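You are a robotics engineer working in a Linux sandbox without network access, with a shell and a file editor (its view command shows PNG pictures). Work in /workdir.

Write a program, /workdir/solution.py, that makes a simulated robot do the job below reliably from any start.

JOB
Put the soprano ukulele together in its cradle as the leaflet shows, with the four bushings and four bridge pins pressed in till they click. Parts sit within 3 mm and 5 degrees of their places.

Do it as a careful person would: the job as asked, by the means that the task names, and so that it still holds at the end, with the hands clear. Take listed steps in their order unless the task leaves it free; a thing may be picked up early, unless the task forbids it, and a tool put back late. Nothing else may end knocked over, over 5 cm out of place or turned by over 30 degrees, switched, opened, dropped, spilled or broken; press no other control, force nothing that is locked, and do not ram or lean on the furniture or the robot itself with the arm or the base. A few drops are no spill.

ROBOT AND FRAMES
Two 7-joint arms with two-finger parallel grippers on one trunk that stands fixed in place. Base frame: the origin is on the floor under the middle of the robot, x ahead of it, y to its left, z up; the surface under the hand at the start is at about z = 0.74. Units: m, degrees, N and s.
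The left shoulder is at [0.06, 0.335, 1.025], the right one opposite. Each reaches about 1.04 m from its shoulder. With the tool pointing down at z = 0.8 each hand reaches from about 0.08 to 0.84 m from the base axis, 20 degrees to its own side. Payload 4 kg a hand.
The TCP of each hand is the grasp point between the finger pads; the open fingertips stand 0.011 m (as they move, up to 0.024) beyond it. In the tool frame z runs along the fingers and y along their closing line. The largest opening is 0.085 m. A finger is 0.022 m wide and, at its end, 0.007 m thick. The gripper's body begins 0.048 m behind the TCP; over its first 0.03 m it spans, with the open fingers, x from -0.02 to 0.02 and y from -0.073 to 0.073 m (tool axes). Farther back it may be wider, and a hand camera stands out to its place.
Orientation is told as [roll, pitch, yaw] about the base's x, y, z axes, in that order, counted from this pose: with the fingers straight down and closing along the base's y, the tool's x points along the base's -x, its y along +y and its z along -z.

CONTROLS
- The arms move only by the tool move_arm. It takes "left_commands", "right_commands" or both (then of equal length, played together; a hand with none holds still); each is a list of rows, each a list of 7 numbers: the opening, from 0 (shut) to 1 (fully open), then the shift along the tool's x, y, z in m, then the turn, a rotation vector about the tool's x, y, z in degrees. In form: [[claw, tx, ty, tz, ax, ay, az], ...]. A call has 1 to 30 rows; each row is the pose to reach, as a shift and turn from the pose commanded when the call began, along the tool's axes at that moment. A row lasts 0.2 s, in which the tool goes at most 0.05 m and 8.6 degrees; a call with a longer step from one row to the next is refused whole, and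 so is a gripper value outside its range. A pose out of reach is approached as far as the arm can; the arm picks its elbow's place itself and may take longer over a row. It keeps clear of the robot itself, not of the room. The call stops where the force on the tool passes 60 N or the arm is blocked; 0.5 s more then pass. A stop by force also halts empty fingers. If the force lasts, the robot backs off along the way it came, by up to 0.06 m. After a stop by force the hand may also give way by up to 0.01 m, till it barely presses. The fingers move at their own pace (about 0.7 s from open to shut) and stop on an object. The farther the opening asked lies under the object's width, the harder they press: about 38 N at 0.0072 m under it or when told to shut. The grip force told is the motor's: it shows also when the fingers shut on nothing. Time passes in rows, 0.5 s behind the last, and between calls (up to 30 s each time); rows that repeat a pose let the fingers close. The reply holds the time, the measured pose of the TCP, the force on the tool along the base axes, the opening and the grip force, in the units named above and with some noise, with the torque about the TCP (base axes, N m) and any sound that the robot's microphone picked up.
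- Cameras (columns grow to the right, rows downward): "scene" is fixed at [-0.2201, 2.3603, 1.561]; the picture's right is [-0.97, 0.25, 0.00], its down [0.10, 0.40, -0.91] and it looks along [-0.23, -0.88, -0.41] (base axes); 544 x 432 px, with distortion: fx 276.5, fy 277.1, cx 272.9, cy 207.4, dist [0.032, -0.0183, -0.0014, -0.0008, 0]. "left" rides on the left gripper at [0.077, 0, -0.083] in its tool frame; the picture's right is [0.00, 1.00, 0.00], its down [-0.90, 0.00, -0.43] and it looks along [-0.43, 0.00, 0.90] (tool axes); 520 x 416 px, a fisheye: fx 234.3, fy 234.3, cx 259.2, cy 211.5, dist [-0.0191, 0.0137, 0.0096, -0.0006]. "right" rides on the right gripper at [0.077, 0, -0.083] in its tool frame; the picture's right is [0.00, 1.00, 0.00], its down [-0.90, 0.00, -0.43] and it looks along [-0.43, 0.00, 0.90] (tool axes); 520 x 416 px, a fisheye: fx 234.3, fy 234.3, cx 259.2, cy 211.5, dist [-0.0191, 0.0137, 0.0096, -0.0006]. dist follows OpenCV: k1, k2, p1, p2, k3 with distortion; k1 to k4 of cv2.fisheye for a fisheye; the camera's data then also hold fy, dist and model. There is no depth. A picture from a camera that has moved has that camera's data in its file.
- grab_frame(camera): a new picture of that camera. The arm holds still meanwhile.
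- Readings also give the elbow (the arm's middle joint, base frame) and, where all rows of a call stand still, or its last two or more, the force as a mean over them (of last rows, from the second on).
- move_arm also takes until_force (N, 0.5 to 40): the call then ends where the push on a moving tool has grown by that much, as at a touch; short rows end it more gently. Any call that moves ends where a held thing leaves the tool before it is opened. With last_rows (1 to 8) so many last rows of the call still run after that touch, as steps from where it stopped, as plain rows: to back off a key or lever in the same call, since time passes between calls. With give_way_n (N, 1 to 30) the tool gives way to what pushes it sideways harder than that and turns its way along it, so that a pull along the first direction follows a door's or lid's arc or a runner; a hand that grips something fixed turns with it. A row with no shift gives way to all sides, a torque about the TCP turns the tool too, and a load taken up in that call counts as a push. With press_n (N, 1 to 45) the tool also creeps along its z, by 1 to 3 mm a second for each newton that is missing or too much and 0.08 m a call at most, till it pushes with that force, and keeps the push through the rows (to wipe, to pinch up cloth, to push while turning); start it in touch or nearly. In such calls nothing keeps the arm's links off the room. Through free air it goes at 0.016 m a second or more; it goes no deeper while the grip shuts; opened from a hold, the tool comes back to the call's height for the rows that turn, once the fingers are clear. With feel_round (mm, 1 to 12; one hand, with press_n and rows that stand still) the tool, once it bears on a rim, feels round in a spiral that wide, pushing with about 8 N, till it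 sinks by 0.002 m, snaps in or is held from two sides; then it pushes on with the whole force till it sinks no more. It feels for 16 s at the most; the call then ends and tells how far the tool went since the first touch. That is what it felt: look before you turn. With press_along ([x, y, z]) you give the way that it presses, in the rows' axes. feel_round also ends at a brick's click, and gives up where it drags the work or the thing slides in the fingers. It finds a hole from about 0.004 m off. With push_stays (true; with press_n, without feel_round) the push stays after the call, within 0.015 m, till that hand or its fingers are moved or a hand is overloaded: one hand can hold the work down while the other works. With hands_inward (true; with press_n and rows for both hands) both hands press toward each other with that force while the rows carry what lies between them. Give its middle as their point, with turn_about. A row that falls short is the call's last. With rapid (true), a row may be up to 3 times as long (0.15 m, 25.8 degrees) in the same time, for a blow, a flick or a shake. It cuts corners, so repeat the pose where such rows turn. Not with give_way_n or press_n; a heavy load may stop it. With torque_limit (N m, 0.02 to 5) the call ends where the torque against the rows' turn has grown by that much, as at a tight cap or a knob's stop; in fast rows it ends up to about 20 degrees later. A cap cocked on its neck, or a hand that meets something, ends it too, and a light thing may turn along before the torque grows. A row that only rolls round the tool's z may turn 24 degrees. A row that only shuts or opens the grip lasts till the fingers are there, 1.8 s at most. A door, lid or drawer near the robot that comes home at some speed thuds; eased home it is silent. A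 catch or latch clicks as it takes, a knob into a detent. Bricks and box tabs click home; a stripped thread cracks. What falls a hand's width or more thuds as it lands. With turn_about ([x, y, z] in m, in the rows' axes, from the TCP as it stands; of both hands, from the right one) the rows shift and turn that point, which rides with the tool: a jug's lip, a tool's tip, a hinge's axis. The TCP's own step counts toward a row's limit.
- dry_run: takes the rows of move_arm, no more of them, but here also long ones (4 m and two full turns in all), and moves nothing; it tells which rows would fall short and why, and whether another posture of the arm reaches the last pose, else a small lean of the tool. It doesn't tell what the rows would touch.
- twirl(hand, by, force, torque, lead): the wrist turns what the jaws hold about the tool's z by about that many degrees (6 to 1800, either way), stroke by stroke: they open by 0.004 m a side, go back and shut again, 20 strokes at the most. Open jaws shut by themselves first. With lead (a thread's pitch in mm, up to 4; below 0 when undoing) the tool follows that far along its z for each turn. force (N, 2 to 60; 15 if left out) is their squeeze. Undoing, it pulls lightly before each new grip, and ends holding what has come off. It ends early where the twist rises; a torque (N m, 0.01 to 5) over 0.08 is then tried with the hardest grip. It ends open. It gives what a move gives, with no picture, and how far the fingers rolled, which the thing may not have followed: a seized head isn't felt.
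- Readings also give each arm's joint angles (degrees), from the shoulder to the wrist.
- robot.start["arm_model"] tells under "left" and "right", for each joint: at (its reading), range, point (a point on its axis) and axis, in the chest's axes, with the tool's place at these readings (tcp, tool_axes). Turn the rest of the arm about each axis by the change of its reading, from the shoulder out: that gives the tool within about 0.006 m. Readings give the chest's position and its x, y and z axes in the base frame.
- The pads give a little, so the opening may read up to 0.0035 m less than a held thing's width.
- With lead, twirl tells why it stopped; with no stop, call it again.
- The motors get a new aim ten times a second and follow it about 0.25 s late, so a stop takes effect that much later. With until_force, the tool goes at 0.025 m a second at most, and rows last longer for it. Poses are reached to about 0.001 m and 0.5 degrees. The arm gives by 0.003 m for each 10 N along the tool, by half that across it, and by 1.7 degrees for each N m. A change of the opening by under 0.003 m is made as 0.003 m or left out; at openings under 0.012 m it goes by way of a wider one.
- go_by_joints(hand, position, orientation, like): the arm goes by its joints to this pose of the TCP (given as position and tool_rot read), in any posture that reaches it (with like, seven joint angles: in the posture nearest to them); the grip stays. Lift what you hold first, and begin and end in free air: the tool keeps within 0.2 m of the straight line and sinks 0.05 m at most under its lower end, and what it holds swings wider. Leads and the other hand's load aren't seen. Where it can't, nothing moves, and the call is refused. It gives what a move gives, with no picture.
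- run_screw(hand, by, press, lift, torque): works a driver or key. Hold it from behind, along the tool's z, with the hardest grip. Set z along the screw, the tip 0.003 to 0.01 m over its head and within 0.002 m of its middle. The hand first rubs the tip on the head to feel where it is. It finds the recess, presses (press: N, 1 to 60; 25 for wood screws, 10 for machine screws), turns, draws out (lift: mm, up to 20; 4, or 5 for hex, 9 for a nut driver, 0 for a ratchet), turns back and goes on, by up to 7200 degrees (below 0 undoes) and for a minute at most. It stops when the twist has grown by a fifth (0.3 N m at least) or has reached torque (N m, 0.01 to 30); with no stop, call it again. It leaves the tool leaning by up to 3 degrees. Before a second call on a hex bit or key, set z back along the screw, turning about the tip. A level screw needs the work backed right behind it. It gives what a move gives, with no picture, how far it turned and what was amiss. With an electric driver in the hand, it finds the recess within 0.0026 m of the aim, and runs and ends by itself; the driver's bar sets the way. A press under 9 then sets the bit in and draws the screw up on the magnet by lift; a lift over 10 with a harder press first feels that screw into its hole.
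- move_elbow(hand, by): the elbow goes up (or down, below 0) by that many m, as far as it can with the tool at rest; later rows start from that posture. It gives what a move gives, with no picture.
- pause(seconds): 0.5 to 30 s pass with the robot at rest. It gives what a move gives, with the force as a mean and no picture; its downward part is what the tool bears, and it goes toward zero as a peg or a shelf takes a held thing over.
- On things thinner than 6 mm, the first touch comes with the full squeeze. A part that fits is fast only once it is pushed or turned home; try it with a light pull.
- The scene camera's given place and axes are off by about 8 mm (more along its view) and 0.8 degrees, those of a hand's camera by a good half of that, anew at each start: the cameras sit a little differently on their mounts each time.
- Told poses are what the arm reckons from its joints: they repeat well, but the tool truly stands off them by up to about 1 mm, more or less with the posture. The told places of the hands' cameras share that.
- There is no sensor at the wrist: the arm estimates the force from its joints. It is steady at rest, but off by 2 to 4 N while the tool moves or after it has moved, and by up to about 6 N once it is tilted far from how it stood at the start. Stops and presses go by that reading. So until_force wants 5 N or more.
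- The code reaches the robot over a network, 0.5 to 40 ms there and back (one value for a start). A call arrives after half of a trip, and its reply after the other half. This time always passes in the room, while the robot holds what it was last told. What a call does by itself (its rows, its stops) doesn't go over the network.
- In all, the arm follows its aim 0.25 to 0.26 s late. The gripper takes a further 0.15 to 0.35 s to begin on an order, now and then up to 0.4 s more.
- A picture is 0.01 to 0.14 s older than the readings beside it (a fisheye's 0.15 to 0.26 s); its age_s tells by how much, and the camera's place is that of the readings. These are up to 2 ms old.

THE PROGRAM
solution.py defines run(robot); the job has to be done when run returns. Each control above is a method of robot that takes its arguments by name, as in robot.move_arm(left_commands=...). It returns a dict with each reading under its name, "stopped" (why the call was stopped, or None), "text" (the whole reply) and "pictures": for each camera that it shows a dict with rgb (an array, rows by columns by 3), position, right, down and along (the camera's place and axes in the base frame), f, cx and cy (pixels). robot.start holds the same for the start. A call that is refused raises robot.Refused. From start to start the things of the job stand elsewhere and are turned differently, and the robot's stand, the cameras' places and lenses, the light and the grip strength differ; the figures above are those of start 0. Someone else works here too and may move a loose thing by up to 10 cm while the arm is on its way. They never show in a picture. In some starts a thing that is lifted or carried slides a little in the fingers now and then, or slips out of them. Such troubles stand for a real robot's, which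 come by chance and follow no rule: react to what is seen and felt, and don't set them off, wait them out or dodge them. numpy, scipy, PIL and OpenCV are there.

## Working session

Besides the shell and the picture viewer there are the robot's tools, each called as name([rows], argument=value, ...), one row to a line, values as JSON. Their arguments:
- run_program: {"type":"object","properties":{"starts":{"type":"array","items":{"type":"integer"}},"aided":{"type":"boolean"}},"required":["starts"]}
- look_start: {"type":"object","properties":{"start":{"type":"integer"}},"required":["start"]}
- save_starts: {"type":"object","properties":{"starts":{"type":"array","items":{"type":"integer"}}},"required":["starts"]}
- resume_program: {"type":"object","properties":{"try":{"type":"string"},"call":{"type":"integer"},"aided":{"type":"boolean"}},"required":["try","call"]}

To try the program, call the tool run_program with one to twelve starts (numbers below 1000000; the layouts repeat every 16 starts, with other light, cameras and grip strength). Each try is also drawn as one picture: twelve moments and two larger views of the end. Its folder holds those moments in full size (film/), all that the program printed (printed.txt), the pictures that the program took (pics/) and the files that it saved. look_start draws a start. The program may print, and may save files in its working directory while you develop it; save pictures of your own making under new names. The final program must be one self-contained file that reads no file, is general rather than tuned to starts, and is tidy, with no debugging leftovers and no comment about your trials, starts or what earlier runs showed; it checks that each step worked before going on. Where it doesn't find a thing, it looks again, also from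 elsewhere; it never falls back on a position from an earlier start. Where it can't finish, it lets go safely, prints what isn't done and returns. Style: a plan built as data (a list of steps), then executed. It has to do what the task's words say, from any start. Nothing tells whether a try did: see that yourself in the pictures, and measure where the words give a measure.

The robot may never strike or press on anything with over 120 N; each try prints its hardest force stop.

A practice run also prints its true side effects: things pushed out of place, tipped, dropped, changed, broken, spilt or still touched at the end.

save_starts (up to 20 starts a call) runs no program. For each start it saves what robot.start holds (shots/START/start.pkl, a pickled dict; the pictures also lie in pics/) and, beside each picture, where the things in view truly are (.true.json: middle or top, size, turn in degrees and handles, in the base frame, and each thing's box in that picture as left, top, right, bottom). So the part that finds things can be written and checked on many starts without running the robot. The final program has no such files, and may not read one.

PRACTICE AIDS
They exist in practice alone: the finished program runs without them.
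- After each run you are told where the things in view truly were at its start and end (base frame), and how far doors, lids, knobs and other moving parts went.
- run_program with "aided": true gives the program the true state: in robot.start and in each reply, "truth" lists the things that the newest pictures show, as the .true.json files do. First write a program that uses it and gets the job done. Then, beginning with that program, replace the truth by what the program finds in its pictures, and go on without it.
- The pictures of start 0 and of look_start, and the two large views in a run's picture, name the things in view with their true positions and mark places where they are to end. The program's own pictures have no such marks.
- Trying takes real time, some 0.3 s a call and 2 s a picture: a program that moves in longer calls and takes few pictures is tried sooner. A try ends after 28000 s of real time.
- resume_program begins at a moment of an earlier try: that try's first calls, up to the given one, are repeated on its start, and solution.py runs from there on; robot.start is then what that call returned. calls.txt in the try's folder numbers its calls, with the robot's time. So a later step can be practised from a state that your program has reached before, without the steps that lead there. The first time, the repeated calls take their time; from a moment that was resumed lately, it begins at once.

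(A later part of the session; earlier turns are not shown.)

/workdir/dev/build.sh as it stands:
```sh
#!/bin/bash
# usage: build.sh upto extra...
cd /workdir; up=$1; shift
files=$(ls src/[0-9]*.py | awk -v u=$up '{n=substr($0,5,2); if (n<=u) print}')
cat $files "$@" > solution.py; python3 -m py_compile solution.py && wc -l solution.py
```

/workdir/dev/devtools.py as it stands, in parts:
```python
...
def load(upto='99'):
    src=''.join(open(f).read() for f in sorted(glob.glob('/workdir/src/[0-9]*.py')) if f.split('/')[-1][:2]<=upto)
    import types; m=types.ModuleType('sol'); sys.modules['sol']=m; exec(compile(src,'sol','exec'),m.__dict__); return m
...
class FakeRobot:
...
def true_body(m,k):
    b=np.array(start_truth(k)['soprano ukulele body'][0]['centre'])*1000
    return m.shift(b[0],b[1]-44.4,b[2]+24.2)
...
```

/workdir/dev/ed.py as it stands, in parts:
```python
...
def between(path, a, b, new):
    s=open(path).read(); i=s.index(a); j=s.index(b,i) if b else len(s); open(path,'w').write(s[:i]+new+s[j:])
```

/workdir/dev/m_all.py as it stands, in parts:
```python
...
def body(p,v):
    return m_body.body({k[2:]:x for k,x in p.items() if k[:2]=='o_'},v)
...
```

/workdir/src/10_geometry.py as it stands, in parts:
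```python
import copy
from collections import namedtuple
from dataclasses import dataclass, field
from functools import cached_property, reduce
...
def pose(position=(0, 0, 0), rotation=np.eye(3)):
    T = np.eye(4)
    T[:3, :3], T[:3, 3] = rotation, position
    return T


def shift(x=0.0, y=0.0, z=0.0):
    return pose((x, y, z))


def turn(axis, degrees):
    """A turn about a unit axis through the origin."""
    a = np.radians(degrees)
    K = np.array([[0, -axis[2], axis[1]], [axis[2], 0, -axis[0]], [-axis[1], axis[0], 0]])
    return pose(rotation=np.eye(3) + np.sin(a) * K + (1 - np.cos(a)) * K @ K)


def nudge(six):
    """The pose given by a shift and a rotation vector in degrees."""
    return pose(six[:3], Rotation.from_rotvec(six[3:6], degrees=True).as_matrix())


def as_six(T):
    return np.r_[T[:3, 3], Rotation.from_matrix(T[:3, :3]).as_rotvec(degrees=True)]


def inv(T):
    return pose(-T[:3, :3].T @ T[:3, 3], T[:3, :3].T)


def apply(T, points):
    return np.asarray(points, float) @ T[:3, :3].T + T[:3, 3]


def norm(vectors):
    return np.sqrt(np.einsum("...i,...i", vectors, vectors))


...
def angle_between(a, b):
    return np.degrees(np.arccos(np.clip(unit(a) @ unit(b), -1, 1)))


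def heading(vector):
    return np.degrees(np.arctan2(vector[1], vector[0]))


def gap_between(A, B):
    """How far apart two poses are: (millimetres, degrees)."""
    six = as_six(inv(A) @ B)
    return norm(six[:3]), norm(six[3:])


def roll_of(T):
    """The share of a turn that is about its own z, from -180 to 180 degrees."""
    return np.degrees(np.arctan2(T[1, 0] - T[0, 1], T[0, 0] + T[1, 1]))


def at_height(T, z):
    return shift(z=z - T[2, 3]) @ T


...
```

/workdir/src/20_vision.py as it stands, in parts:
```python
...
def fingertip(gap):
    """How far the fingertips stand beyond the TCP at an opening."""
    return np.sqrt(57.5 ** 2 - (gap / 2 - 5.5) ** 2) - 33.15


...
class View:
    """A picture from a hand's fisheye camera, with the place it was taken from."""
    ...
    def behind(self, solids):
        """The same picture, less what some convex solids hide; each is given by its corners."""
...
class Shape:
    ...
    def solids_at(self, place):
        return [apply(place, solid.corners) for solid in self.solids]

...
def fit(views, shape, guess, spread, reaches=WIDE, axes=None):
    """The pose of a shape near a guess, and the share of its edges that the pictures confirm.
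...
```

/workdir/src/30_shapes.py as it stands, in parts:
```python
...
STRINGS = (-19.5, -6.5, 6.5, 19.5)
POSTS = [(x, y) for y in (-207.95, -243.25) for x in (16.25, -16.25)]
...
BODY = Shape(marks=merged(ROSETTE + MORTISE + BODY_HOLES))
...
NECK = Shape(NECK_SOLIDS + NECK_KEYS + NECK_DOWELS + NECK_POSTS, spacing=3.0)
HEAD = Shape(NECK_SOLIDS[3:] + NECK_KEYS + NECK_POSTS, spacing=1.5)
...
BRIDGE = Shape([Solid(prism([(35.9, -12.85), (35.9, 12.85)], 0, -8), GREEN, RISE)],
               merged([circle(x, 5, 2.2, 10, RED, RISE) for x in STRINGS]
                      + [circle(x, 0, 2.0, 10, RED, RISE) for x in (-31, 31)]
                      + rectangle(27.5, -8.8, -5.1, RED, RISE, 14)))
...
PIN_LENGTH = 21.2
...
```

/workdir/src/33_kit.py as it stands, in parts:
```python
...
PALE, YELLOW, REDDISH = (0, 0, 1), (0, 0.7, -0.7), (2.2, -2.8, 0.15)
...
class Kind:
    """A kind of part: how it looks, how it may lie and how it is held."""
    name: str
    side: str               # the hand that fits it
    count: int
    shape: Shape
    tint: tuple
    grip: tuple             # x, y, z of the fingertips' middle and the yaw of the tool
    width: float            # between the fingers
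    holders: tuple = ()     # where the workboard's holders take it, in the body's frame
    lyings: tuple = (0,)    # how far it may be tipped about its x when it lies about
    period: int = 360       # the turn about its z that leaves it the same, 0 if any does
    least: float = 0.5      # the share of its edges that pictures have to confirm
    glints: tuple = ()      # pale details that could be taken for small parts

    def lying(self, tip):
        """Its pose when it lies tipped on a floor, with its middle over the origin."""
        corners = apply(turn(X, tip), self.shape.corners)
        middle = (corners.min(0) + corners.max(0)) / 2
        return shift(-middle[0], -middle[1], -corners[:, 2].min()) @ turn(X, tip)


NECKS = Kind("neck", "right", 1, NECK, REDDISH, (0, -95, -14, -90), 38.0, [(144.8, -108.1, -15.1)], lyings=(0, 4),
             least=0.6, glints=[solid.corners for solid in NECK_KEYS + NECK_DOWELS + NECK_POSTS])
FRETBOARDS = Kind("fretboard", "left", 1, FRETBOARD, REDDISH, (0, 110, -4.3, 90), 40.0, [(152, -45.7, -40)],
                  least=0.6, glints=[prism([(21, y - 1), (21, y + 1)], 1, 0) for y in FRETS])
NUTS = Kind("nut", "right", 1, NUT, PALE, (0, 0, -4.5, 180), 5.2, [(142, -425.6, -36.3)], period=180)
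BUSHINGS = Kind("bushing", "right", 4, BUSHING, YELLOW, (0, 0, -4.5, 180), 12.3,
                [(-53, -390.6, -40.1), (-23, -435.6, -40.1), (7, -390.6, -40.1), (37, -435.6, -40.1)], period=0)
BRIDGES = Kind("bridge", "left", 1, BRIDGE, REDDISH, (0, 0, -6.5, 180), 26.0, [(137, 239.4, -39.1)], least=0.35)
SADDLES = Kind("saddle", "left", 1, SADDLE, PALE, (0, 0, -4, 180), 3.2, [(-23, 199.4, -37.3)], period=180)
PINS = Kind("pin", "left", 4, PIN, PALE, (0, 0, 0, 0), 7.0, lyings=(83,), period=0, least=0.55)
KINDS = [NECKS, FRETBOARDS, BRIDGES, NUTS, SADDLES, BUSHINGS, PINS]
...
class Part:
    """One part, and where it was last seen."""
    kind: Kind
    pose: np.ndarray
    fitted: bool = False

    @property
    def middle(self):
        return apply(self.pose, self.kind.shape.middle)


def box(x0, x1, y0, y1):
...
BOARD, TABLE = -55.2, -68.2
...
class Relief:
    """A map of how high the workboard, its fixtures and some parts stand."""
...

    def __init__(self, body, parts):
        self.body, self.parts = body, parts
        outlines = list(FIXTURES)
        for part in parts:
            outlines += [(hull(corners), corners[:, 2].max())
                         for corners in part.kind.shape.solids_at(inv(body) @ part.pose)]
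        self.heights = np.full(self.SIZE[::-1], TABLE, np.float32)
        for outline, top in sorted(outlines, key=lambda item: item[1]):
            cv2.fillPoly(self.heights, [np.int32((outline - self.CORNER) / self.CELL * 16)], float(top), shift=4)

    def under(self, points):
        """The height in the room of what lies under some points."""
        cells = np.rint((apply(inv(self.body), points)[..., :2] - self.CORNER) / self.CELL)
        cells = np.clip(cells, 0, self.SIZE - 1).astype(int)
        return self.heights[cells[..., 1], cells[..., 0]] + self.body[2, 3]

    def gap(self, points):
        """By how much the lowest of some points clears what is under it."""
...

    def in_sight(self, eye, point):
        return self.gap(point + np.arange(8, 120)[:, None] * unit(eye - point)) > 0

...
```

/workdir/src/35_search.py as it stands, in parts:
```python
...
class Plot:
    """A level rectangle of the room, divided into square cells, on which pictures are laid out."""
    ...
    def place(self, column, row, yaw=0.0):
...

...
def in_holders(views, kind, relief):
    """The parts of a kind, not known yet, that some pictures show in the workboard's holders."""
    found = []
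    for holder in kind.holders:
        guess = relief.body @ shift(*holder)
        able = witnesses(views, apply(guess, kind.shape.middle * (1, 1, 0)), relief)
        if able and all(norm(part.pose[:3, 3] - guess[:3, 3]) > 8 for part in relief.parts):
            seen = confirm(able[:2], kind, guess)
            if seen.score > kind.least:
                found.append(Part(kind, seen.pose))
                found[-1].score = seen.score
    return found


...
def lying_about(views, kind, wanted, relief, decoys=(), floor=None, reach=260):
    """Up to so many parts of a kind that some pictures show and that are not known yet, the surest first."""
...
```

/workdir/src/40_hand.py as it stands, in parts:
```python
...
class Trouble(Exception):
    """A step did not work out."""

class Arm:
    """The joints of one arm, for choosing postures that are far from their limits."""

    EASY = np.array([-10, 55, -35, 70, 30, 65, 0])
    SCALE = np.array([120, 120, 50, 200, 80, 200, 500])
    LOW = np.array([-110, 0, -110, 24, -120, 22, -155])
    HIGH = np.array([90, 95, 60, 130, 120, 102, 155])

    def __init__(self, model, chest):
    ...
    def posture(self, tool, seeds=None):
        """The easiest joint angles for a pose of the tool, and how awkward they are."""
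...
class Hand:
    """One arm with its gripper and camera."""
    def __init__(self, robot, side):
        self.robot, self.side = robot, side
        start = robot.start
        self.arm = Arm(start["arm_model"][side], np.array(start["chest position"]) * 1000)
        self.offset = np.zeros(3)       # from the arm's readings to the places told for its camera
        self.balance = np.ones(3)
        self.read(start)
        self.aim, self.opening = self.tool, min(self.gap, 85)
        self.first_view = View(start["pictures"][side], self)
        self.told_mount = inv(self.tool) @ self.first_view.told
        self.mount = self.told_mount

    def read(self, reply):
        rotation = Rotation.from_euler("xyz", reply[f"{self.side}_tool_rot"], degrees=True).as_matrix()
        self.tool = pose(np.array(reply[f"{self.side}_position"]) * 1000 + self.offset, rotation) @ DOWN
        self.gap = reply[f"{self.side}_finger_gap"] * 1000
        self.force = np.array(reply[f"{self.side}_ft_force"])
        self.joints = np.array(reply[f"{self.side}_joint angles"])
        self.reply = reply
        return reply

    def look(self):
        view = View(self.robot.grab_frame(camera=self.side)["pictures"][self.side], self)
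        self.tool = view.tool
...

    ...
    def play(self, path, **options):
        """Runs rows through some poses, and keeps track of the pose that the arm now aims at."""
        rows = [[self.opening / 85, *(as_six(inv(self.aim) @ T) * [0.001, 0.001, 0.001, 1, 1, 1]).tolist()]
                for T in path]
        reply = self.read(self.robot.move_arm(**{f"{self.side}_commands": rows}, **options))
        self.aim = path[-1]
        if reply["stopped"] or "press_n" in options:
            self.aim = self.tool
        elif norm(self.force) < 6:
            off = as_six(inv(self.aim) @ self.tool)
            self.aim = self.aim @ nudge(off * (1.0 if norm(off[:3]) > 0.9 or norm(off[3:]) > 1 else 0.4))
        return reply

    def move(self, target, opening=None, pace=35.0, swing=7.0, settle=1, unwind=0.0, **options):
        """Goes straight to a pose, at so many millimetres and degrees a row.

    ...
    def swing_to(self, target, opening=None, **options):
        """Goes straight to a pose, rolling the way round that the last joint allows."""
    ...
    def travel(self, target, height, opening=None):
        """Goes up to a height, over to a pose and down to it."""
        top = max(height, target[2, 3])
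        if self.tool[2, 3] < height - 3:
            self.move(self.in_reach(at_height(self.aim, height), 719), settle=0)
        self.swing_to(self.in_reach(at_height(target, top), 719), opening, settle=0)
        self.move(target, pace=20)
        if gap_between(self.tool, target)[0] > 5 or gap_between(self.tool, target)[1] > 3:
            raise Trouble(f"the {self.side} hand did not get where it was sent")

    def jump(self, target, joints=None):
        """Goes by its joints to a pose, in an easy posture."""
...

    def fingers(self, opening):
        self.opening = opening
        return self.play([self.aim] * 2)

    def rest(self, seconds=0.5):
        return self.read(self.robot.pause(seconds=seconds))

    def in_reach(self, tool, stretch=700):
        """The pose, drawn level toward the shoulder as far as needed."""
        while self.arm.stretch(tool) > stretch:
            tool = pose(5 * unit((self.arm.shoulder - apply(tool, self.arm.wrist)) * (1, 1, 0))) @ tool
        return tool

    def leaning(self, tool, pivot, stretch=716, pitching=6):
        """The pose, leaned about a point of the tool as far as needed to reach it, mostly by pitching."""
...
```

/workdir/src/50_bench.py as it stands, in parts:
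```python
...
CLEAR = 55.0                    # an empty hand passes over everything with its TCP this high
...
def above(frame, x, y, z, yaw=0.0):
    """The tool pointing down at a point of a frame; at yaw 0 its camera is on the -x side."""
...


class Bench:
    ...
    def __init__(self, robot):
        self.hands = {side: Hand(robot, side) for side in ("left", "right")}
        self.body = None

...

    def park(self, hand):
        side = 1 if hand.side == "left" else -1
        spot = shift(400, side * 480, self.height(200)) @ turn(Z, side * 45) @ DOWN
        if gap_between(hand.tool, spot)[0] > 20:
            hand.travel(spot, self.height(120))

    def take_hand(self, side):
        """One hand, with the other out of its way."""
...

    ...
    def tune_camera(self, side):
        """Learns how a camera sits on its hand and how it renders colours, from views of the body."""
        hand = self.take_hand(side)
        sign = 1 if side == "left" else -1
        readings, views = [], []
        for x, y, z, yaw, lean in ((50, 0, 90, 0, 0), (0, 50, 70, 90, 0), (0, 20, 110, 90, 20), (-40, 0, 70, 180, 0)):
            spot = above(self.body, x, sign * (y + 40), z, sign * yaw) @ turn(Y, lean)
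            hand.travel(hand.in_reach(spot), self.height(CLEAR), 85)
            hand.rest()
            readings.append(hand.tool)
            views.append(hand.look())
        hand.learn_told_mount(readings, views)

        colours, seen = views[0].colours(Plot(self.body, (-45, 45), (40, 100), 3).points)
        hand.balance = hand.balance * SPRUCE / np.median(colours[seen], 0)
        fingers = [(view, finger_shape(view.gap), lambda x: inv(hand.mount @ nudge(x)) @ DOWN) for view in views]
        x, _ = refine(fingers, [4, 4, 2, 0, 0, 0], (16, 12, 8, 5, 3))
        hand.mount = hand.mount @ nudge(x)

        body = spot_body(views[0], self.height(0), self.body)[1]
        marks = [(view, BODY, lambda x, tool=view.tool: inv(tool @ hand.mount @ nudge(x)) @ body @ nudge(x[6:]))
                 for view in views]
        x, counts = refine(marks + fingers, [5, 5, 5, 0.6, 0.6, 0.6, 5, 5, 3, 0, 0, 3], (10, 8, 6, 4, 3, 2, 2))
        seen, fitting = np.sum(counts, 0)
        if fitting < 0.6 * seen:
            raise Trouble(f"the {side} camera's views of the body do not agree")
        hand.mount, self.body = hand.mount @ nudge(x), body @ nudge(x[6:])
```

```bash
cd /workdir; python3 - <<'E'
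import sys; sys.path.insert(0,'dev'); from ed import *
h='src/40_hand.py'
sub(h,'''class Arm:''','''class Lost(Trouble):
    """A part is not where it was thought to be."""


def hand_underside(opening):
    """Points, in the tool's frame, on those faces of the hand that look toward its fingertips."""
    tip, half = fingertip(opening), opening / 2
    faces = [(-12, 12, half, half + 8.5, tip), (-10, 10, half, half + 15, tip - 5), (-15, 15, 0, half + 24, tip - 36),
             (-20, 20, 0, half + 37, tip - 44), (-21, 21, 0, 74, -48), (0, 102, 0, 26, -58), (-62, 0, 0, 40, -78)]
    return np.array([(x, side * y, z) for x0, x1, y0, y1, z in faces for side in (-1, 1)
                     for x in np.linspace(x0, x1, 9) for y in np.linspace(y0, y1, 7)])


class Arm:''')
sub(h,'''        self.read(start)
''','''        self.clicks = 0
        self.least_gap = None           # while it holds a part: a narrower gap means that it has lost it
        self.read(start)
''')
sub(h,'''        self.reply = reply
        return reply
''','''        self.reply = reply
        self.clicks += bool(re.search(r"heard:.*(snap|click)", reply.get("text", "")))
        return reply
''')
sub(h,'''            self.aim = self.aim @ nudge(off * (1.0 if norm(off[:3]) > 0.9 or norm(off[3:]) > 1 else 0.4))
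''','''            self.aim = self.aim @ nudge(off * (1.0 if norm(off[:3]) > 0.9 or norm(off[3:]) > 1 else 0.4))
        if self.least_gap and self.gap < self.least_gap:
            self.least_gap = None
            raise Lost("it slipped out of the fingers")
''')
sub(h,'''        self.move(target, pace=20)
''','''        self.move(target, pace=20, settle=3)
''')
sub(h,'''    def fingers(self, opening):
        self.opening = opening
        return self.play([self.aim] * 2)
''','''    def fingers(self, opening):
        self.opening, self.least_gap = opening, None
        return self.play([self.aim] * 2)

    def lower(self, target, force=7.0, pace=1.5):
        """Goes to a pose until it meets some force, and tells how far above the pose it stands."""
        self.move(target, pace=pace, until_force=force)
        return self.tool[2, 3] - target[2, 3]

    def rise(self, distance, pace=20.0, **options):
        return self.move(self.in_reach(shift(z=distance) @ self.tool, 719), pace=pace, **options)
''')
sub('src/10_geometry.py','import copy\n','import copy\nimport re\n')

k='src/33_kit.py'
sub(k,'''    lyings: tuple = (0,) ''','''    tip: float = 0.0        # how far it is tipped about its x when it is taken
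    lyings: tuple = (0,) ''')
sub(k,'''PIN, PALE, (0, 0, 0, 0), 7.0, lyings=(83,)''','''PIN, PALE, (0, -7, -2.8, 90), 7.0, tip=83, lyings=(83,)''')
sub(k,'''NECKS = Kind(''','''BODIES = Kind("body", None, 1, BODY, None, None, None)
NECKS = Kind(''')
sub(k,'least=0.6, glints=[prism','least=0.55, glints=[prism')
sub(k,'''    def __init__(self, body, parts):
        self.body, self.parts = body, parts''','''    def __init__(self, board, parts):
        self.board, self.parts = board, parts''')
s=open(k).read().replace('inv(body)','inv(board)').replace('self.body','self.board')
s=s.replace('''    def in_sight(''','''    def leaves_room(self, tool, opening):
        """Whether a hand would stand clear of everything, the leaflet behind the workboard included."""
        points = apply(tool, hand_underside(opening))
        x, _, z = apply(inv(self.board), points).T
        return self.gap(points) > -2 and (x < 226 + 0.4 * (z - TABLE)).all()

    def in_sight(''')
open(k,'w').write(s)
f='src/35_search.py'; s=open(f).read().replace('relief.body','relief.board'); open(f,'w').write(s)

b='src/50_bench.py'; s=open(b).read()
s=s.replace('self.body = None','self.board = None               # the frame of the body as it was found in its cradle\n        self.parts, self.decoys, self.views = [], [], []').replace('self.body','self.board')
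s=s.replace('''            hand.rest()
''','')
s=s.replace('''    def park(self''','''    def relief(self, without=None):
        return Relief(self.board, [part for part in self.parts if part is not without])

    def loose(self, kind):
        return [part for part in self.parts if part.kind is kind and not part.fitted]

    def missing(self, kind):
        return kind.count - sum(part.kind is kind for part in self.parts)

    def park(self''')
s+='''
    def look_from(self, hand, spots):
        """Pictures with the tool over some points of the workboard, each given with a yaw."""
        views = []
        for x, y, z, yaw in spots:
            hand.travel(hand.in_reach(above(self.board, x, y, z, yaw)), self.height(max(z, CLEAR)), 85)
            views.append(hand.look())
        return views

    def survey(self, side, aside=0):
        """Takes pictures of one hand's half of the bench."""
        near, far = (110, 330) if side == "left" else (-140, -400)
        spots = [(50, near, 180), (50, far, 180), (-40, far, 0), (-40, near, 0)]
        self.views += self.look_from(self.take_hand(side), [(x - aside, y + aside, 110, yaw) for x, y, yaw in spots])

    def take_stock(self, kinds=KINDS):
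        """Finds the parts that are not known yet in the pictures of the latest surveys."""
        for kind in kinds:
            self.parts += in_holders(self.views, kind, self.relief())[:self.missing(kind)]
        for kind in kinds:
            if self.missing(kind):
                self.parts += lying_about(self.views, kind, self.missing(kind), self.relief(), self.decoys)
        self.views = []

    def search_near(self, kind, point):
        """Looks for a part round a point, from close by and from two sides."""
        x, y, _ = apply(inv(self.board), point)
        views = self.look_from(self.take_hand(kind.side), [(min(x, 120) - 40, y - 25, 70, 180), (x + 40, y + 25, 70, 0)])
        self.parts += in_holders(views, kind, self.relief())[:self.missing(kind)]
        if self.missing(kind):
            floor = apply(self.board, (x, y, BOARD))
            self.parts += lying_about(views, kind, self.missing(kind), self.relief(), self.decoys, floor, 220)

    def locate(self, kind, near=None):
        """A loose part of a kind; if none is known it is looked for, near a point first."""
        if near is not None:
            self.search_near(kind, near)
        for aside in (0, 60, -50):
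            for side in sorted(self.hands, key=lambda side: side != kind.side):
                if not self.loose(kind):
                    self.survey(side, aside)
                    self.take_stock([kind])
        if not self.loose(kind):
            raise Lost(f"no {kind.name} is in sight")
        return self.loose(kind)[0]
'''
open(b,'w').write(s)
E
cat > src/60_work.py <<'E'


# ---------------------------------------------------------------- taking and fitting parts

@dataclass(eq=False)
class Joint:
    """A place that a part goes to."""
    name: str
    kind: Kind
    base: Kind
    landmarks: Shape        # what shows of the base when the part's turn comes
    seat: np.ndarray        # the part's pose in the base's frame
    entry: float            # how high over its seat the part meets its guides
    release: float = 0.0    # how high over its seat the fingers let it go
    clicks: bool = False    # whether it has to be pressed in till it clicks
    part: Part = None


Grip = namedtuple("Grip", "tool opening part")      # part: its pose, spun to suit the grip


def upright_grip(kind, place):
    x, y, z, yaw = kind.grip
    return above(place @ turn(X, -kind.tip), x, y, z + fingertip(kind.width), yaw)


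def reachable_grip(hand, kind, place):
    """The tool's pose for taking a part, leaned as far as needed, with the pads no deeper for that."""
    tip, upright = fingertip(kind.width), upright_grip(kind, place)
    tool = hand.leaning(upright, Z * tip)
    deepest = 11 * abs((inv(upright) @ tool)[2, 0])
    return pose(-deepest * upright[:3, 2]) @ tool


def proper_grips(hand, part):
    """The grips with which a part can be fitted, the handiest first."""
    kind = part.kind
    spins = [0] if kind.tip else range(0, 360, kind.period or 30)
    level = part.pose @ turn(Z, -heading(part.pose[:, 0])) if kind is BUSHINGS else part.pose
    places = sorted((level @ turn(Z, spin) for spin in spins), key=lambda T: -T[0, 0])
    return [Grip(reachable_grip(hand, kind, place), kind.width + play, place) for place in places for play in (12, 6)]


def rough_grips(part):
    """Grips that only serve to get a pin away from something, the firmest first."""
    frame, grips = part.pose @ turn(X, -PINS.tip), []
    for yaw in sorted(range(0, 360, 10), key=lambda yaw: abs(np.sin(np.radians(2 * yaw))).round(3)):
        point = PIN_LENGTH * np.cos(np.radians(yaw))
        low, high = min(-3.6, point - 1), max(3.6, point + 1)
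        grips += [Grip(above(frame @ turn(Z, yaw), x, (low + high) / 2, PINS.grip[2] + fingertip(7)), high - low + 6,
                       part.pose) for x in (0, -6, 6)]
    return grips


def squared(kind, held):
    """A part's pose in the tool's frame once the pads have centred it and squared it up."""
    tip = shift(z=fingertip(kind.width))
    upright = upright_grip(kind, np.eye(4)) @ tip
    return tip @ inv(upright @ nudge(as_six(inv(upright) @ inv(held) @ tip) * (1, 0, 1, 0, 1, 0)))


def misfit(part, seat):
    """How far a part is from a pose: across and up in millimetres, and in degrees."""
    off = inv(seat) @ part.pose
    way = apply(off, part.kind.shape.middle) - part.kind.shape.middle
    period = part.kind.period
    spin = (roll_of(off) + period / 2) % period - period / 2 if period else 0
    return norm(way[:2]), way[2], np.hypot(angle_between(off[:3, 2], Z), spin)


class Work(Bench):
    """The assembly, one part at a time."""

    def __init__(self, robot):
        super().__init__(robot)
        self.body = None

    def base_of(self, joint):
        if self.body is None:
            self.body = Part(BODIES, self.board, fitted=True)
        return next(part for part in [self.body] + self.parts if part.kind is joint.base)

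    def seat_of(self, joint):
        return self.base_of(joint).pose @ joint.seat

    def choose_grip(self, hand, part, relief=None):
        """A grip for which there is room, and whether the part can be fitted with it."""
        relief = relief or self.relief(without=part)
        for proper, grips in ((True, proper_grips(hand, part)), (False, rough_grips(part) if part.kind is PINS else [])):
            for grip in grips:
                if relief.leaves_room(grip.tool, grip.opening):
                    return grip, proper
        raise Trouble(f"there is no room for the fingers beside the {part.kind.name}")

    def examine(self, hand, part):
        """Looks at a loose part from straight above and from just short of taking it."""
        kind, views = part.kind, []
        for back, up in ((60, 35), (0, 16)):
            grip, _ = self.choose_grip(hand, part)
            spot = hand.in_reach(shift(z=up) @ grip.tool @ shift(x=-back), 719)
            while not self.relief().leaves_room(shift(z=-6) @ spot, grip.opening):
                spot = hand.in_reach(shift(z=4) @ spot, 719)
            hand.travel(spot, hand.tool[2, 3] if views else self.height(CLEAR), grip.opening)
            views.append(hand.look())
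            seen = fit(views, kind.shape, part.pose, [3, 3, 1.5 if len(views) > 1 else 0.5, 0.3, 0.3, 5])
            note("examine", kind.name, seen, part.pose)
            if seen.scores.min() < 0.8 * kind.least:
                self.decoys.append(part)
                raise Lost("it is not where it was seen")
            part.pose = seen.pose

    def take(self, hand, part, grip):
        """Grips a part and lifts it off; returns its pose in the tool's frame."""
        kind = part.kind
        hand.move(hand.in_reach(shift(z=max(hand.tool[2, 3] - grip.tool[2, 3], 8)) @ grip.tool, 719), grip.opening)
        part.pose = grip.part
        if kind is PINS:
            high = hand.lower(shift(z=-2) @ grip.tool, 6, pace=3) - 2
            if high < 2:
                high = hand.lower(shift(z=-2.5) @ hand.tool, 6, pace=1) + hand.tool[2, 3] * 0
                floor = hand.tool[2, 3] - fingertip(hand.gap)
                note("floor", floor + 3.5 - part.pose[2, 3], hand.force)
                part.pose = at_height(part.pose, floor + 3.5)
                hand.move(at_height(grip.tool, floor + 0.7 + fingertip(7)))
                high = 0
        else:
            high = hand.lower(grip.tool, 8, pace=4)
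        if high > 2:
            hand.rise(20)
            raise Lost("something is in the way of the fingers")
        hand.fingers(0)
        note("grip", hand.gap, high)
        if hand.gap < 0.5 * kind.width:
            raise Lost("the fingers closed on nothing")
        hand.least_gap = 0.45 * kind.width
        held = squared(kind, inv(hand.tool) @ part.pose)
        hand.rise(15, pace=5)
        return held

    def carry(self, hand, part, held, target):
        """Carries a part over everything to a pose of the tool; long parts are turned over the middle of the board."""
        hanging = hand.tool[2, 3] - apply(hand.tool @ held, part.kind.shape.corners)[:, 2].min()
        height = self.height(22 + max(hanging, 24))
        if gap_between(hand.tool, target)[1] > 30 and norm(part.kind.shape.corners).max() > 100:
            hand.travel(pose(np.r_[target[:2, 3], height], hand.tool[:3, :3]), height)
        hand.travel(target, height)

    def lay_aside(self, hand, part, held):
        """Lays a held part on a free stretch of the table in front of the workboard."""
        relief, here = self.relief(without=part), hand.tool
        corners = apply(here @ held, part.kind.shape.corners) - here[:3, 3]
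        patch = Plot(np.eye(4), *zip(corners.min(0)[:2] - 30, corners.max(0)[:2] + 30), 3).points
        spots = [apply(self.board, (x, y, TABLE)) for x in (-150, -190, -230) for y in range(-360, 361, 30)]
        spot = min((s for s in spots if relief.gap((patch + s).reshape(-1, 3)) > -1), key=lambda s: norm(s - here[:3, 3]))
        target = pose(spot - corners[:, 2].min() * Z, here[:3, :3])
        self.carry(hand, part, held, shift(z=12) @ target)
        hand.lower(shift(z=-4) @ target, 6)
        part.pose = hand.tool @ held
        hand.fingers(hand.gap + 10)
        hand.rise(25)

    def look_at_hold(self, hand, part, held):
        """Takes a picture, and from it the pose of the held part in the tool's frame."""
        view, kind = hand.look(), part.kind
        pads = hand.tool @ shift(z=fingertip(kind.width))
        seen = fit([view], kind.shape, hand.tool @ held, [1.5, 0.6, 0.4, 0.5, 3, 1], (5, 4, 3, 2, 2), pads)
        note("hold", kind.name, seen, hand.tool @ held, pads)
        if seen.score > 0.6 * kind.least:
            held = inv(hand.tool) @ seen.pose
        return view.behind(kind.shape.solids_at(hand.tool @ held)), held

    def measure_base(self, joint, views):
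        base = self.base_of(joint)
        later = [part for part in self.parts if part.fitted and part.pose[2, 3] > base.pose[2, 3] + 2]
        views = [view.behind([s for part in later for s in part.kind.shape.solids_at(part.pose)]) for view in views]
        seen = fit(views, joint.landmarks, base.pose, [1.5, 1.5, 0.7, 0.1, 0.1, 0.5])
        note("base", joint.base.name, seen, base.pose, self.seat_of(joint))
        if seen.score < 0.3:
            raise Trouble(f"the {joint.base.name} is not where it was")
        base.pose = seen.pose

    def insert(self, hand, part, held, joint):
        """Brings a held part over its place, lines it up by sight and lowers it in."""
        def tool_at(height, x=0.0, y=0.0):
            return self.seat_of(joint) @ shift(x, y, height) @ inv(held)

        kind, hover = part.kind, joint.entry + 4
        aside = shift(y=45) if kind in (NECKS, FRETBOARDS) else shift(0, 30, -20) if kind is PINS else shift(x=-60)
        lookout = tool_at(hover + 16) @ aside
        if kind is PINS:
            self.carry(hand, part, held, above(self.board, 0, 200, 70, 110))
            hand.move(lookout, settle=3)
        else:
            self.carry(hand, part, held, lookout)
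        first, held = self.look_at_hold(hand, part, held)
        hand.move(tool_at(hover + 12))
        for x, y in PROBES:
            hand.move(tool_at(hover), pace=4, settle=3, until_force=8)
            view, held = self.look_at_hold(hand, part, held)
            self.measure_base(joint, [first, view])
            x, y = x + DEV.get('x', 0), y + DEV.get('y', 0)
            hand.move(tool_at(joint.entry + 2, x, y), pace=2)
            deepest = joint.release or -2
            high = hand.lower(tool_at(deepest, x, y)) + deepest
            note("lowered", high, hand.force, as_six(inv(tool_at(0)) @ hand.tool))
            if high < joint.release + 1.8:
                part.pose = hand.tool @ held
                hand.fingers(kind.width + 9)
                hand.rise(22)
                return
        hand.move(tool_at(hover + 12))
        raise Trouble("it does not go in")

    def press(self, hand, joint, force):
        """Presses on a part from above with the fingertips; returns how high over its seat it then is."""
        kind = joint.kind
        opening = 7 if kind is BUSHINGS else 0
        x, y, _, yaw = kind.grip
        top = kind.shape.corners[:, 2].max() if kind is PINS else 0
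        frame = self.seat_of(joint) @ (inv(pose(rotation=joint.seat[:3, :3])))
        touch = above(frame, 0, 0 if kind is PINS else y, top + fingertip(opening), yaw)
        hand.move(shift(z=16) @ touch, opening, settle=4)
        hand.lower(shift(z=-1) @ touch, 6, pace=2)
        note("touch", hand.tool[2, 3] - touch[2, 3], hand.force)
        clicks = hand.clicks
        for push in (0.6 * force, force):
            hand.lower(shift(z=-18) @ hand.tool, push - 0 * hand.force[2], pace=1)
            note("pushed", hand.tool[2, 3] - touch[2, 3], hand.force, hand.clicks - clicks)
            high = hand.tool[2, 3] - touch[2, 3]
            hand.move(shift(z=3) @ touch)
            if hand.clicks > clicks:
                break
        hand.rise(18)
        return hand.clicks > clicks

    def inspect(self, hand, joint):
        """Looks at a part in its place from two sides; returns its misfit."""
        kind, part = joint.kind, joint.part
        x, y, _, yaw = kind.grip
        frame = self.seat_of(joint) @ inv(pose(rotation=joint.seat[:3, :3]))
        views = []
        for back in (0, 60):
            spot = above(frame, 0, 0 if kind is PINS else y, 45, 180 if kind is PINS else yaw) @ shift(x=-back)
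            hand.travel(spot, spot[2, 3], 60)
            views.append(hand.look())
        self.measure_base(joint, [view.behind(kind.shape.solids_at(part.pose)) for view in views])
        seen = fit(views, kind.shape, self.seat_of(joint), [1.5, 1.5, 3, 2, 2, 2 if kind.period else 0])
        note("inspect", kind.name, seen, self.seat_of(joint))
        if seen.score < 0.6 * kind.least:
            raise Lost("it does not show in its place")
        part.pose = seen.pose
        return misfit(part, self.seat_of(joint))

    def fetch(self, hand, part):
        """Takes a part so that it can be fitted, moving it to a free place first if need be."""
        for _ in range(3):
            self.examine(hand, part)
            grip, proper = self.choose_grip(hand, part)
            held = self.take(hand, part, grip)
            if proper:
                return held
            self.lay_aside(hand, part, held)
        raise Trouble("it cannot be got at")

    def assemble(self, joint):
        """Fits a part, starting anew whenever a step goes wrong."""
        kind, near = joint.kind, None
        for _ in range(6):
            part = self.locate(kind, near)
            hand, near = self.take_hand(kind.side), None
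            try:
                held = self.fetch(hand, part)
                self.insert(hand, part, held, joint)
                joint.part = part
                if kind is PINS:
                    hand.move(shift(0, 25, 25) @ hand.tool)
                    hand.move(above(self.seat_of(joint), 0, 30, 60, 70))
                if joint.clicks and not self.press(hand, joint, 36):
                    note("no click")
                across, up, angle = self.inspect(hand, joint)
                note("misfit", across, up, angle)
                part.fitted = True
                return
            except Lost as trouble:
                print(f"{joint.name}: {trouble}")
                self.parts.remove(part)
                near = hand.tool[:3, 3]
        raise Trouble(f"{joint.name} could not be fitted")

    def make_way(self, joint):
        """Moves the pins that could not be got at once the part of a joint is in its place."""
        hand, fitted = self.hands[PINS.side], Part(joint.kind, self.seat_of(joint))
        for pin in self.loose(PINS):
            if norm(apply(inv(fitted.pose), pin.middle) * (1, 0, 0)) < 60 and -300 < apply(inv(fitted.pose), pin.middle)[1] < 10:
                self.take_hand(PINS.side)
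                self.examine(hand, pin)
                self.lay_aside(hand, pin, self.take(hand, pin, self.choose_grip(hand, pin)[0]))


PROBES = [(0, 0), (0, 0), (0.8, 0), (-0.8, 0), (0, 0.8), (0, -0.8)]
E
cat > src/90_run.py <<'E'


# ---------------------------------------------------------------- the plan

def make_plan():
    """The steps in the leaflet's order, each as (what it achieves, action, arguments)."""
    joints = [
        Joint("the neck", NECKS, BODIES, BODY, shift(0, -73.2, 0), entry=39),
        Joint("the fretboard", FRETBOARDS, NECKS, NECK, shift(0, -171.6, 5), entry=5.6),
        Joint("the nut", NUTS, NECKS, HEAD, shift(0, -175.05, 7.4), entry=8.6),
        *[Joint(f"bushing {n}", BUSHINGS, NECKS, HEAD, shift(x, y, 3.5), entry=15, release=1.8, clicks=True)
          for n, (x, y) in enumerate(POSTS, 1)],
        Joint("the bridge", BRIDGES, BODIES, BODY, shift(0, 107, 8), entry=6),
        Joint("the saddle", SADDLES, BRIDGES, BRIDGE, shift(0, -6.95, 4.5), entry=5.5),
        *[Joint(f"pin {n}", PINS, BRIDGES, BRIDGE, shift(x, 5, 4.9) @ turn(Z, 20), entry=16.3, release=8.5, clicks=True)
          for n, x in enumerate(STRINGS[::-1], 1)],
    ]
    return [
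        ("find the body", Work.find_body),
        ("tune the left camera", Work.tune_camera, "left"),
        ("look over the left half of the bench", Work.survey, "left"),
        ("tune the right camera", Work.tune_camera, "right"),
        ("look over the right half of the bench", Work.survey, "right"),
        ("find the parts", Work.take_stock),
        ("make way for the neck", Work.make_way, joints[0]),
        *[(f"fit {joint.name}", Work.assemble, joint) for joint in joints],
    ]
E
cat > dev/harness.py <<'E'


# ---- dev harness
import pickle as _pk, time as _tm, traceback as _tb, sys as _sys, io as _io
np.set_printoptions(precision=2, suppress=True, linewidth=200)
LOG = []; DEV = {}; _NOTES = open('notes.txt', 'w'); _R = {}
def _fmt(a):
    if isinstance(a, (float, np.floating)): return '%.2f' % a
    return str(a)
def note(*a):
    a = list(a)
    for i, x in enumerate(a):
        if isinstance(x, Fit):
            G = a[i + 1]; axes = a[i + 2] if len(a) > i + 2 else G
            a = a[:i] + [as_six(inv(axes) @ x.pose @ inv(G) @ axes), x.scores, '#%d' % (len(LOG) - 1)]
            LOG[-1].setdefault('fits', []).append((a[0], a[1], x.pose, G)); break
    r = _R.get('r')
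    _NOTES.write('%4d %6.1f ' % (r.n if r else 0, r.t if r else 0) + ' '.join(map(_fmt, a)) + '\n'); _NOTES.flush()
_print = print
def print(*a):
    _print(*a); note('PRINT', *a)
def _logged_look(self):
    g = self.robot.grab_frame(camera=self.side)
    view = View(g['pictures'][self.side], self)
    self.tool = view.tool
    view.entry = dict(side=self.side, pic=g['pictures'][self.side], gap=self.gap, truth=g.get('truth'), mount=self.mount, told_mount=self.told_mount, balance=self.balance, t=self.reply.get('t'), n=len(LOG))
    LOG.append(view.entry)
    return view
Hand.look = _logged_look
def dump(**more):
    _pk.dump((LOG, more), open('log.pkl', 'wb'))
def truth(reply, name):
    return [(t['centre'], t['yaw'], t['tilt']) for t in reply.get('truth') or [] if name in t['name']]
class _Counting:
    """wraps the robot: counts calls, notes sounds and stops"""
    def __init__(s, robot): s._r = robot; s.n = 0; s.t = 0; s.start = robot.start; s.Refused = robot.Refused; _R['r'] = s
    def __getattr__(s, k):
        f = getattr(s._r, k)
        def g(*a, **kw):
            r = f(*a, **kw); s.n += 1; s.t = r.get('t', s.t)
            ex = [l[:230] for l in r['text'].split('\n') if not l.startswith(('left_', 'right_', 'chest', 't:')) and 'joints allow' not in l and 'changed by as much' not in l and k != 'grab_frame']
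            if ex: note('   >', *ex)
            return r
        return g
def _kinds(): return {k.name: k for k in KINDS + [BODIES]}
def save_state(b, plan, name):
    P = lambda p: (p.kind.name, p.pose, p.fitted)
    d = dict(board=b.board, body=b.body.pose if b.body else None, parts=[P(p) for p in b.parts], call=_R['r'].n,
             joints={s[0]: b.parts.index(s[2].part) for s in plan if s[1] is Work.assemble and s[2].part in b.parts},
             hands={k: {a: v for a, v in h.__dict__.items() if a not in ('robot', 'reply', 'first_view', 'arm')} | {'arm': h.arm.__dict__} for k, h in b.hands.items()})
    _pk.dump(d, open('state_%s.pkl' % name, 'wb'))
def load_state(robot, plan, path):
    d = _pk.load(open(path, 'rb')); b = Work.__new__(Work); K = _kinds()
    b.board = d['board']; b.body = None if d['body'] is None else Part(BODIES, d['body'], True); b.decoys = []; b.views = []
    b.parts = [Part(K[n], T, f) for n, T, f in d['parts']]; b.hands = {}; robot.n = d['call']
    for s in plan:
        if s[0] in d['joints']: s[2].part = b.parts[d['joints'][s[0]]]
    r = robot.pause(seconds=0.5)
    for k, hd in d['hands'].items():
        h = Hand.__new__(Hand); h.__dict__.update(hd); h.arm = Arm.__new__(Arm); h.arm.__dict__.update(hd['arm']); h.robot = robot; h.read(r); b.hands[k] = h
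    return b
def rel(A, B): return as_six(inv(A) @ B)
def dev_run(robot, resume=None, first=0, last=99):
    """resume: run folder whose state before step `first` is loaded"""
    robot = _Counting(robot); plan = make_plan(); t0 = _tm.time()
    work = load_state(robot, plan, '/workdir/runs/%s/state_%02d.pkl' % (resume, first)) if resume else Work(robot)
    try:
        for n, (what, action, *arguments) in enumerate(plan):
            if first <= n <= last:
                if n >= 6: save_state(work, plan, '%02d' % n)
                note('==== step', n, what, 'real %.0f' % (_tm.time() - t0))
                action(work, *arguments)
                if action is Work.take_stock: note([(p.kind.name, rel(work.board, p.pose)[:3].round().tolist()) for p in work.parts])
        save_state(work, plan, '%02d' % (min(last, len(plan) - 1) + 1))
    except Exception:
        note(_tb.format_exc()); _print(_tb.format_exc()[-400:])
    finally:
        dump(body=work.board)
    return work, plan
E
cat > dev/r.py <<'E'
def run(robot):
    dev_run(robot)
E
dev/build.sh 90 dev/harness.py dev/r.py
cat > dev/t.py <<'E'
import sys; sys.path.insert(0,'dev')
from devtools import *
m=load(); P=pickle.load(open('dev/pins.pkl','rb'))
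for k in range(16):
    W=m.Work(FakeRobot(k)); W.board=B=true_body(m,k); h=W.hands['left']; o=[]
    for T in P[k]:
        T=B@T; a=m.heading(-T[:3,2]); W.parts.append(m.Part(m.PINS,m.pose(T[:3,3])@m.turn(m.Z,a-90)@m.turn(m.X,83)))
    for kd in m.KINDS[1:6]: W.parts+=[m.Part(kd,B@m.shift(*x)) for x in kd.holders]
    for p in W.parts:
        try:
            g,proper=W.choose_grip(W.hands[p.kind.side],p)
            if p.kind is m.PINS: o.append('%s op%.0f yaw%.0f c%.1f'%('P' if proper else 'ROUGH',g.opening,m.heading(-g.tool[:,0])%360,h.arm.posture(g.tool)[1]))
            elif g.opening<p.kind.width+12: o.append(p.kind.name+' narrow')
        except m.Trouble as e: o.append(str(e))
    print(k,' | '.join(o))
E
python3 dev/t.py
```

```text
1520 solution.py
0 ROUGH op13 yaw130 c0.1 | ROUGH op31 yaw202 c0.1 | ROUGH op13 yaw182 c0.1 | ROUGH op32 yaw136 c0.0
1 ROUGH op32 yaw29 c0.1 | ROUGH op32 yaw157 c0.1 | ROUGH op27 yaw92 c0.0 | ROUGH op24 yaw91 c0.0
2 P op13 yaw274 c0.1 | ROUGH op32 yaw326 c0.6 | ROUGH op31 yaw107 c0.1 | P op19 yaw210 c0.0
3 ROUGH op31 yaw282 c0.1 | P op19 yaw356 c0.2 | P op19 yaw132 c0.1 | P op19 yaw350 c0.4
4 there is no room for the fingers beside the pin | ROUGH op32 yaw202 c0.1 | P op19 yaw125 c0.1 | P op19 yaw319 c0.1
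5 P op19 yaw24 c0.2 | P op19 yaw282 c0.2 | ROUGH op31 yaw349 c0.5 | P op13 yaw166 c0.0
6 ROUGH op13 yaw205 c0.1 | ROUGH op32 yaw289 c0.1 | P op13 yaw144 c0.1 | ROUGH op14 yaw103 c0.0
7 P op19 yaw203 c0.1 | P op19 yaw82 c0.1 | P op19 yaw179 c0.0 | ROUGH op32 yaw80 c0.1
8 ROUGH op31 yaw94 c0.1 | P op19 yaw156 c0.1 | ROUGH op31 yaw359 c0.2 | there is no room for the fingers beside the pin
9 P op19 yaw220 c0.1 | P op19 yaw359 c0.3 | P op19 yaw297 c0.2 | ROUGH op32 yaw63 c0.0
10 P op19 yaw332 c0.3 | P op19 yaw60 c0.1 | ROUGH op32 yaw73 c0.1 | ROUGH op14 yaw93 c0.0
11 ROUGH op14 yaw24 c0.2 | P op19 yaw135 c0.0 | ROUGH op32 yaw177 c0.1 | ROUGH op32 yaw84 c0.0
12 ROUGH op32 yaw303 c0.2 | P op19 yaw155 c0.1 | P op19 yaw24 c0.2 | ROUGH op32 yaw90 c0.0
13 ROUGH op31 yaw273 c0.1 | ROUGH op31 yaw246 c0.1 | P op19 yaw61 c0.1 | P op19 yaw244 c0.0
14 P op19 yaw331 c0.3 | ROUGH op31 yaw359 c0.2 | P op19 yaw76 c0.1 | ROUGH op13 yaw61 c0.1
15 ROUGH op32 yaw328 c0.2 | P op19 yaw273 c0.1 | ROUGH op29 yaw87 c0.0 | P op19 yaw38 c0.1
```

```bash
cd /workdir; python3 - <<'E'
import sys; sys.path.insert(0,'dev'); from ed import *
w='src/60_work.py'
sub(w,'for x in (0, -6, 6)]','for x in (0, -5, 5, -8, 8)]')
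between(w,'    def carry(','    def look_at_hold','''    def carry(self, hand, part, held, target):
        """Carries a part to a pose of the tool, a little higher than all that is on the way."""
        if gap_between(hand.tool, target)[1] > 30 and part.kind.long:
            self.carry(hand, part, held, pose(np.r_[target[:2, 3], hand.tool[2, 3]], hand.tool[:3, :3]))
        relief, corners = self.relief(without=part), apply(held, part.kind.shape.corners)
        points = np.vstack([hand_underside(hand.gap), corners, (corners + corners[::-1]) / 2])
        radius = norm(points[:, :2])
        height = max(hand.tool[2, 3], target[2, 3])
        for share in np.linspace(0, 1, 40):
            place = pose(np.r_[(hand.tool + share * (target - hand.tool))[:2, 3], height])
            for rotation in (hand.tool[:3, :3], target[:3, :3]):
                height = max(height, place[2, 3] + 12 - relief.gap(apply(place @ pose(rotation=rotation), points)))
        hand.travel(target, height)

    def lay_aside(self, hand, part, held, keep_clear=()):
        """Lays a held part on the nearest free stretch of the workboard or the table."""
        relief, here = Relief(self.board, [p for p in self.parts if p is not part] + list(keep_clear)), hand.tool
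        corners = apply(here @ held, part.kind.shape.corners) - here[:3, 3]
        patch = Plot(np.eye(4), *zip(corners.min(0)[:2] - 30, corners.max(0)[:2] + 30), 3).points
        spots = Plot(self.board, (-230, 130), (-420, 400), 10).points.reshape(-1, 3)
        for spot in spots[np.argsort(norm(spots - here[:3, 3]))]:
            floor = relief.under(patch + spot)
            target = at_height(pose(spot, here[:3, :3]), floor.max() - corners[:, 2].min())
            if np.ptp(floor) < 1 and floor.max() < self.height(BOARD + 1) and relief.leaves_room(shift(z=2) @ target, 85):
                break
        self.carry(hand, part, held, shift(z=10) @ target)
        hand.lower(shift(z=-3) @ target, 6, pace=2)
        part.pose = hand.tool @ held
        hand.fingers(hand.gap + 10)
        hand.rise(25)

''')
sub(w,'''        radius = norm(points[:, :2])
''','')
sub(w,"kind in (NECKS, FRETBOARDS) else","kind.long else")
sub(w,'''    def examine(''','''    def awkwardness(self, hand, part):
        try:
            return 0 if self.choose_grip(hand, part)[1] else 1
        except Trouble:
            return 2

    def examine(''')
sub(w,'''            part = self.locate(kind, near)
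            hand, near = self.take_hand(kind.side), None
''','''            self.locate(kind, near)
            hand, near = self.take_hand(kind.side), None
            part = min(self.loose(kind), key=lambda part: self.awkwardness(hand, part))
''')
sub(w,'self.choose_grip(hand, pin)[0]))','self.choose_grip(hand, pin)[0]), [fitted])')
sub('src/50_bench.py','''        return self.loose(kind)[0]
''','')
sub('src/50_bench.py','''"""A loose part of a kind; if none is known it is looked for, near a point first."""''','''"""Makes sure that a loose part of a kind is known, looking near a point first, then all over the bench."""''')
sub('src/33_kit.py','''    def lying(self''','''    @property
    def long(self):
        return np.ptp(self.shape.corners[:, 1]) > 100

    def lying(self''')
sub('src/40_hand.py','''        self.swing_to(self.in_reach(at_height(target, top), 719), opening, settle=0)
''','''        over = self.in_reach(at_height(target, top), 719)
        self.swing_to(over, opening, settle=0)
        if gap_between(self.tool, over)[1] > 3 and not self.reply["stopped"]:
            note("JUMP", self.joints, gap_between(self.tool, over))
            self.rise(70)
            self.jump(self.in_reach(shift(z=70) @ over))
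''')
E
python3 dev/t.py | grep -c "no room"; dev/build.sh 90 dev/harness.py dev/r.py
```

```text
1
1543 solution.py
```

run_program(starts=[14], aided=true)

```text
start 14: the program ran to its end; ended at 166 s after 95 calls; force stops 0; side effects: kit neck is still touched; picture: runs/020_start14/film.png
truly, at the start (base frame, m): ukulele neck middle [0.778, -0.125, 0.779], turned -90.0 degrees; fretboard middle [0.785, 0.171, 0.765], turned -90.0 degrees; bone nut middle [0.775, -0.315, 0.766], turned -90.0 degrees; bridge middle [0.77, 0.35, 0.765], turned -90.0 degrees; bone saddle middle [0.61, 0.31, 0.766], turned -90.0 degrees; bridge pin middle [0.541, 0.429, 0.743], turned -96.0 degrees; bridge pin middle [0.526, 0.309, 0.743], turned 159.0 degrees; tuner bushing middle [0.58, -0.28, 0.764], turned -90.0 degrees; tuner bushing middle [0.61, -0.325, 0.764], turned -90.0 degrees; tuner bushing middle [0.64, -0.28, 0.764], turned -90.0 degrees; tuner bushing middle [0.67, -0.325, 0.764], turned -90.0 degrees; soprano ukulele body middle [0.633, 0.155, 0.784], turned -90.0 degrees; ukulele workboard middle [0.685, 0.02, 0.767], turned -90.0 degrees
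truly, at the end (base frame, m): ukulele neck middle [0.632, -0.091, 0.849], turned -90.0 degrees; fretboard middle [0.785, 0.171, 0.765], turned -90.0 degrees; bone nut middle [0.775, -0.315, 0.766], turned -90.0 degrees; bridge middle [0.77, 0.35, 0.765], turned -90.0 degrees; bone saddle middle [0.61, 0.31, 0.766], turned -90.0 degrees; bridge pin middle [0.541, 0.429, 0.743], turned -96.0 degrees; bridge pin middle [0.526, 0.309, 0.743], turned 159.0 degrees; bridge pin middle [0.627, 0.448, 0.743], turned 142.0 degrees; bridge pin middle [0.696, 0.426, 0.743], turned 153.0 degrees; tuner bushing middle [0.58, -0.28, 0.764], turned -90.0 degrees; tuner bushing middle [0.64, -0.28, 0.764], turned -90.0 degrees; tuner bushing middle [0.67, -0.325, 0.764], turned -90.0 degrees; ukulele workboard middle [0.685, 0.02, 0.767], turned -90.0 degrees; soprano ukulele body middle [0.633, 0.155, 0.784], turned -90.0 degrees; yellow plug middle [0.395, 0.663, 0.747], turned 119.0 degrees; yellow plug middle [0.435, 0.663, 0.747], turned 168.0 degrees
Traceback (most recent call last):
  File "solution.py", line 1534, in dev_run
    action(work, *arguments)
    ~~~~~~^^^^^^^^^^^^^^^^^^
  File "solution.py", line 1408, in assemble
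    self.insert(hand, part, held, joint)
    ~~~~~~~~~~~^^^^^^^^^^^^^^^^^^^^^^^^^
  File "solution.py", line 1346, in insert
    raise Trouble("it does not go in")
<run_path>.Trouble: it does not go in
```

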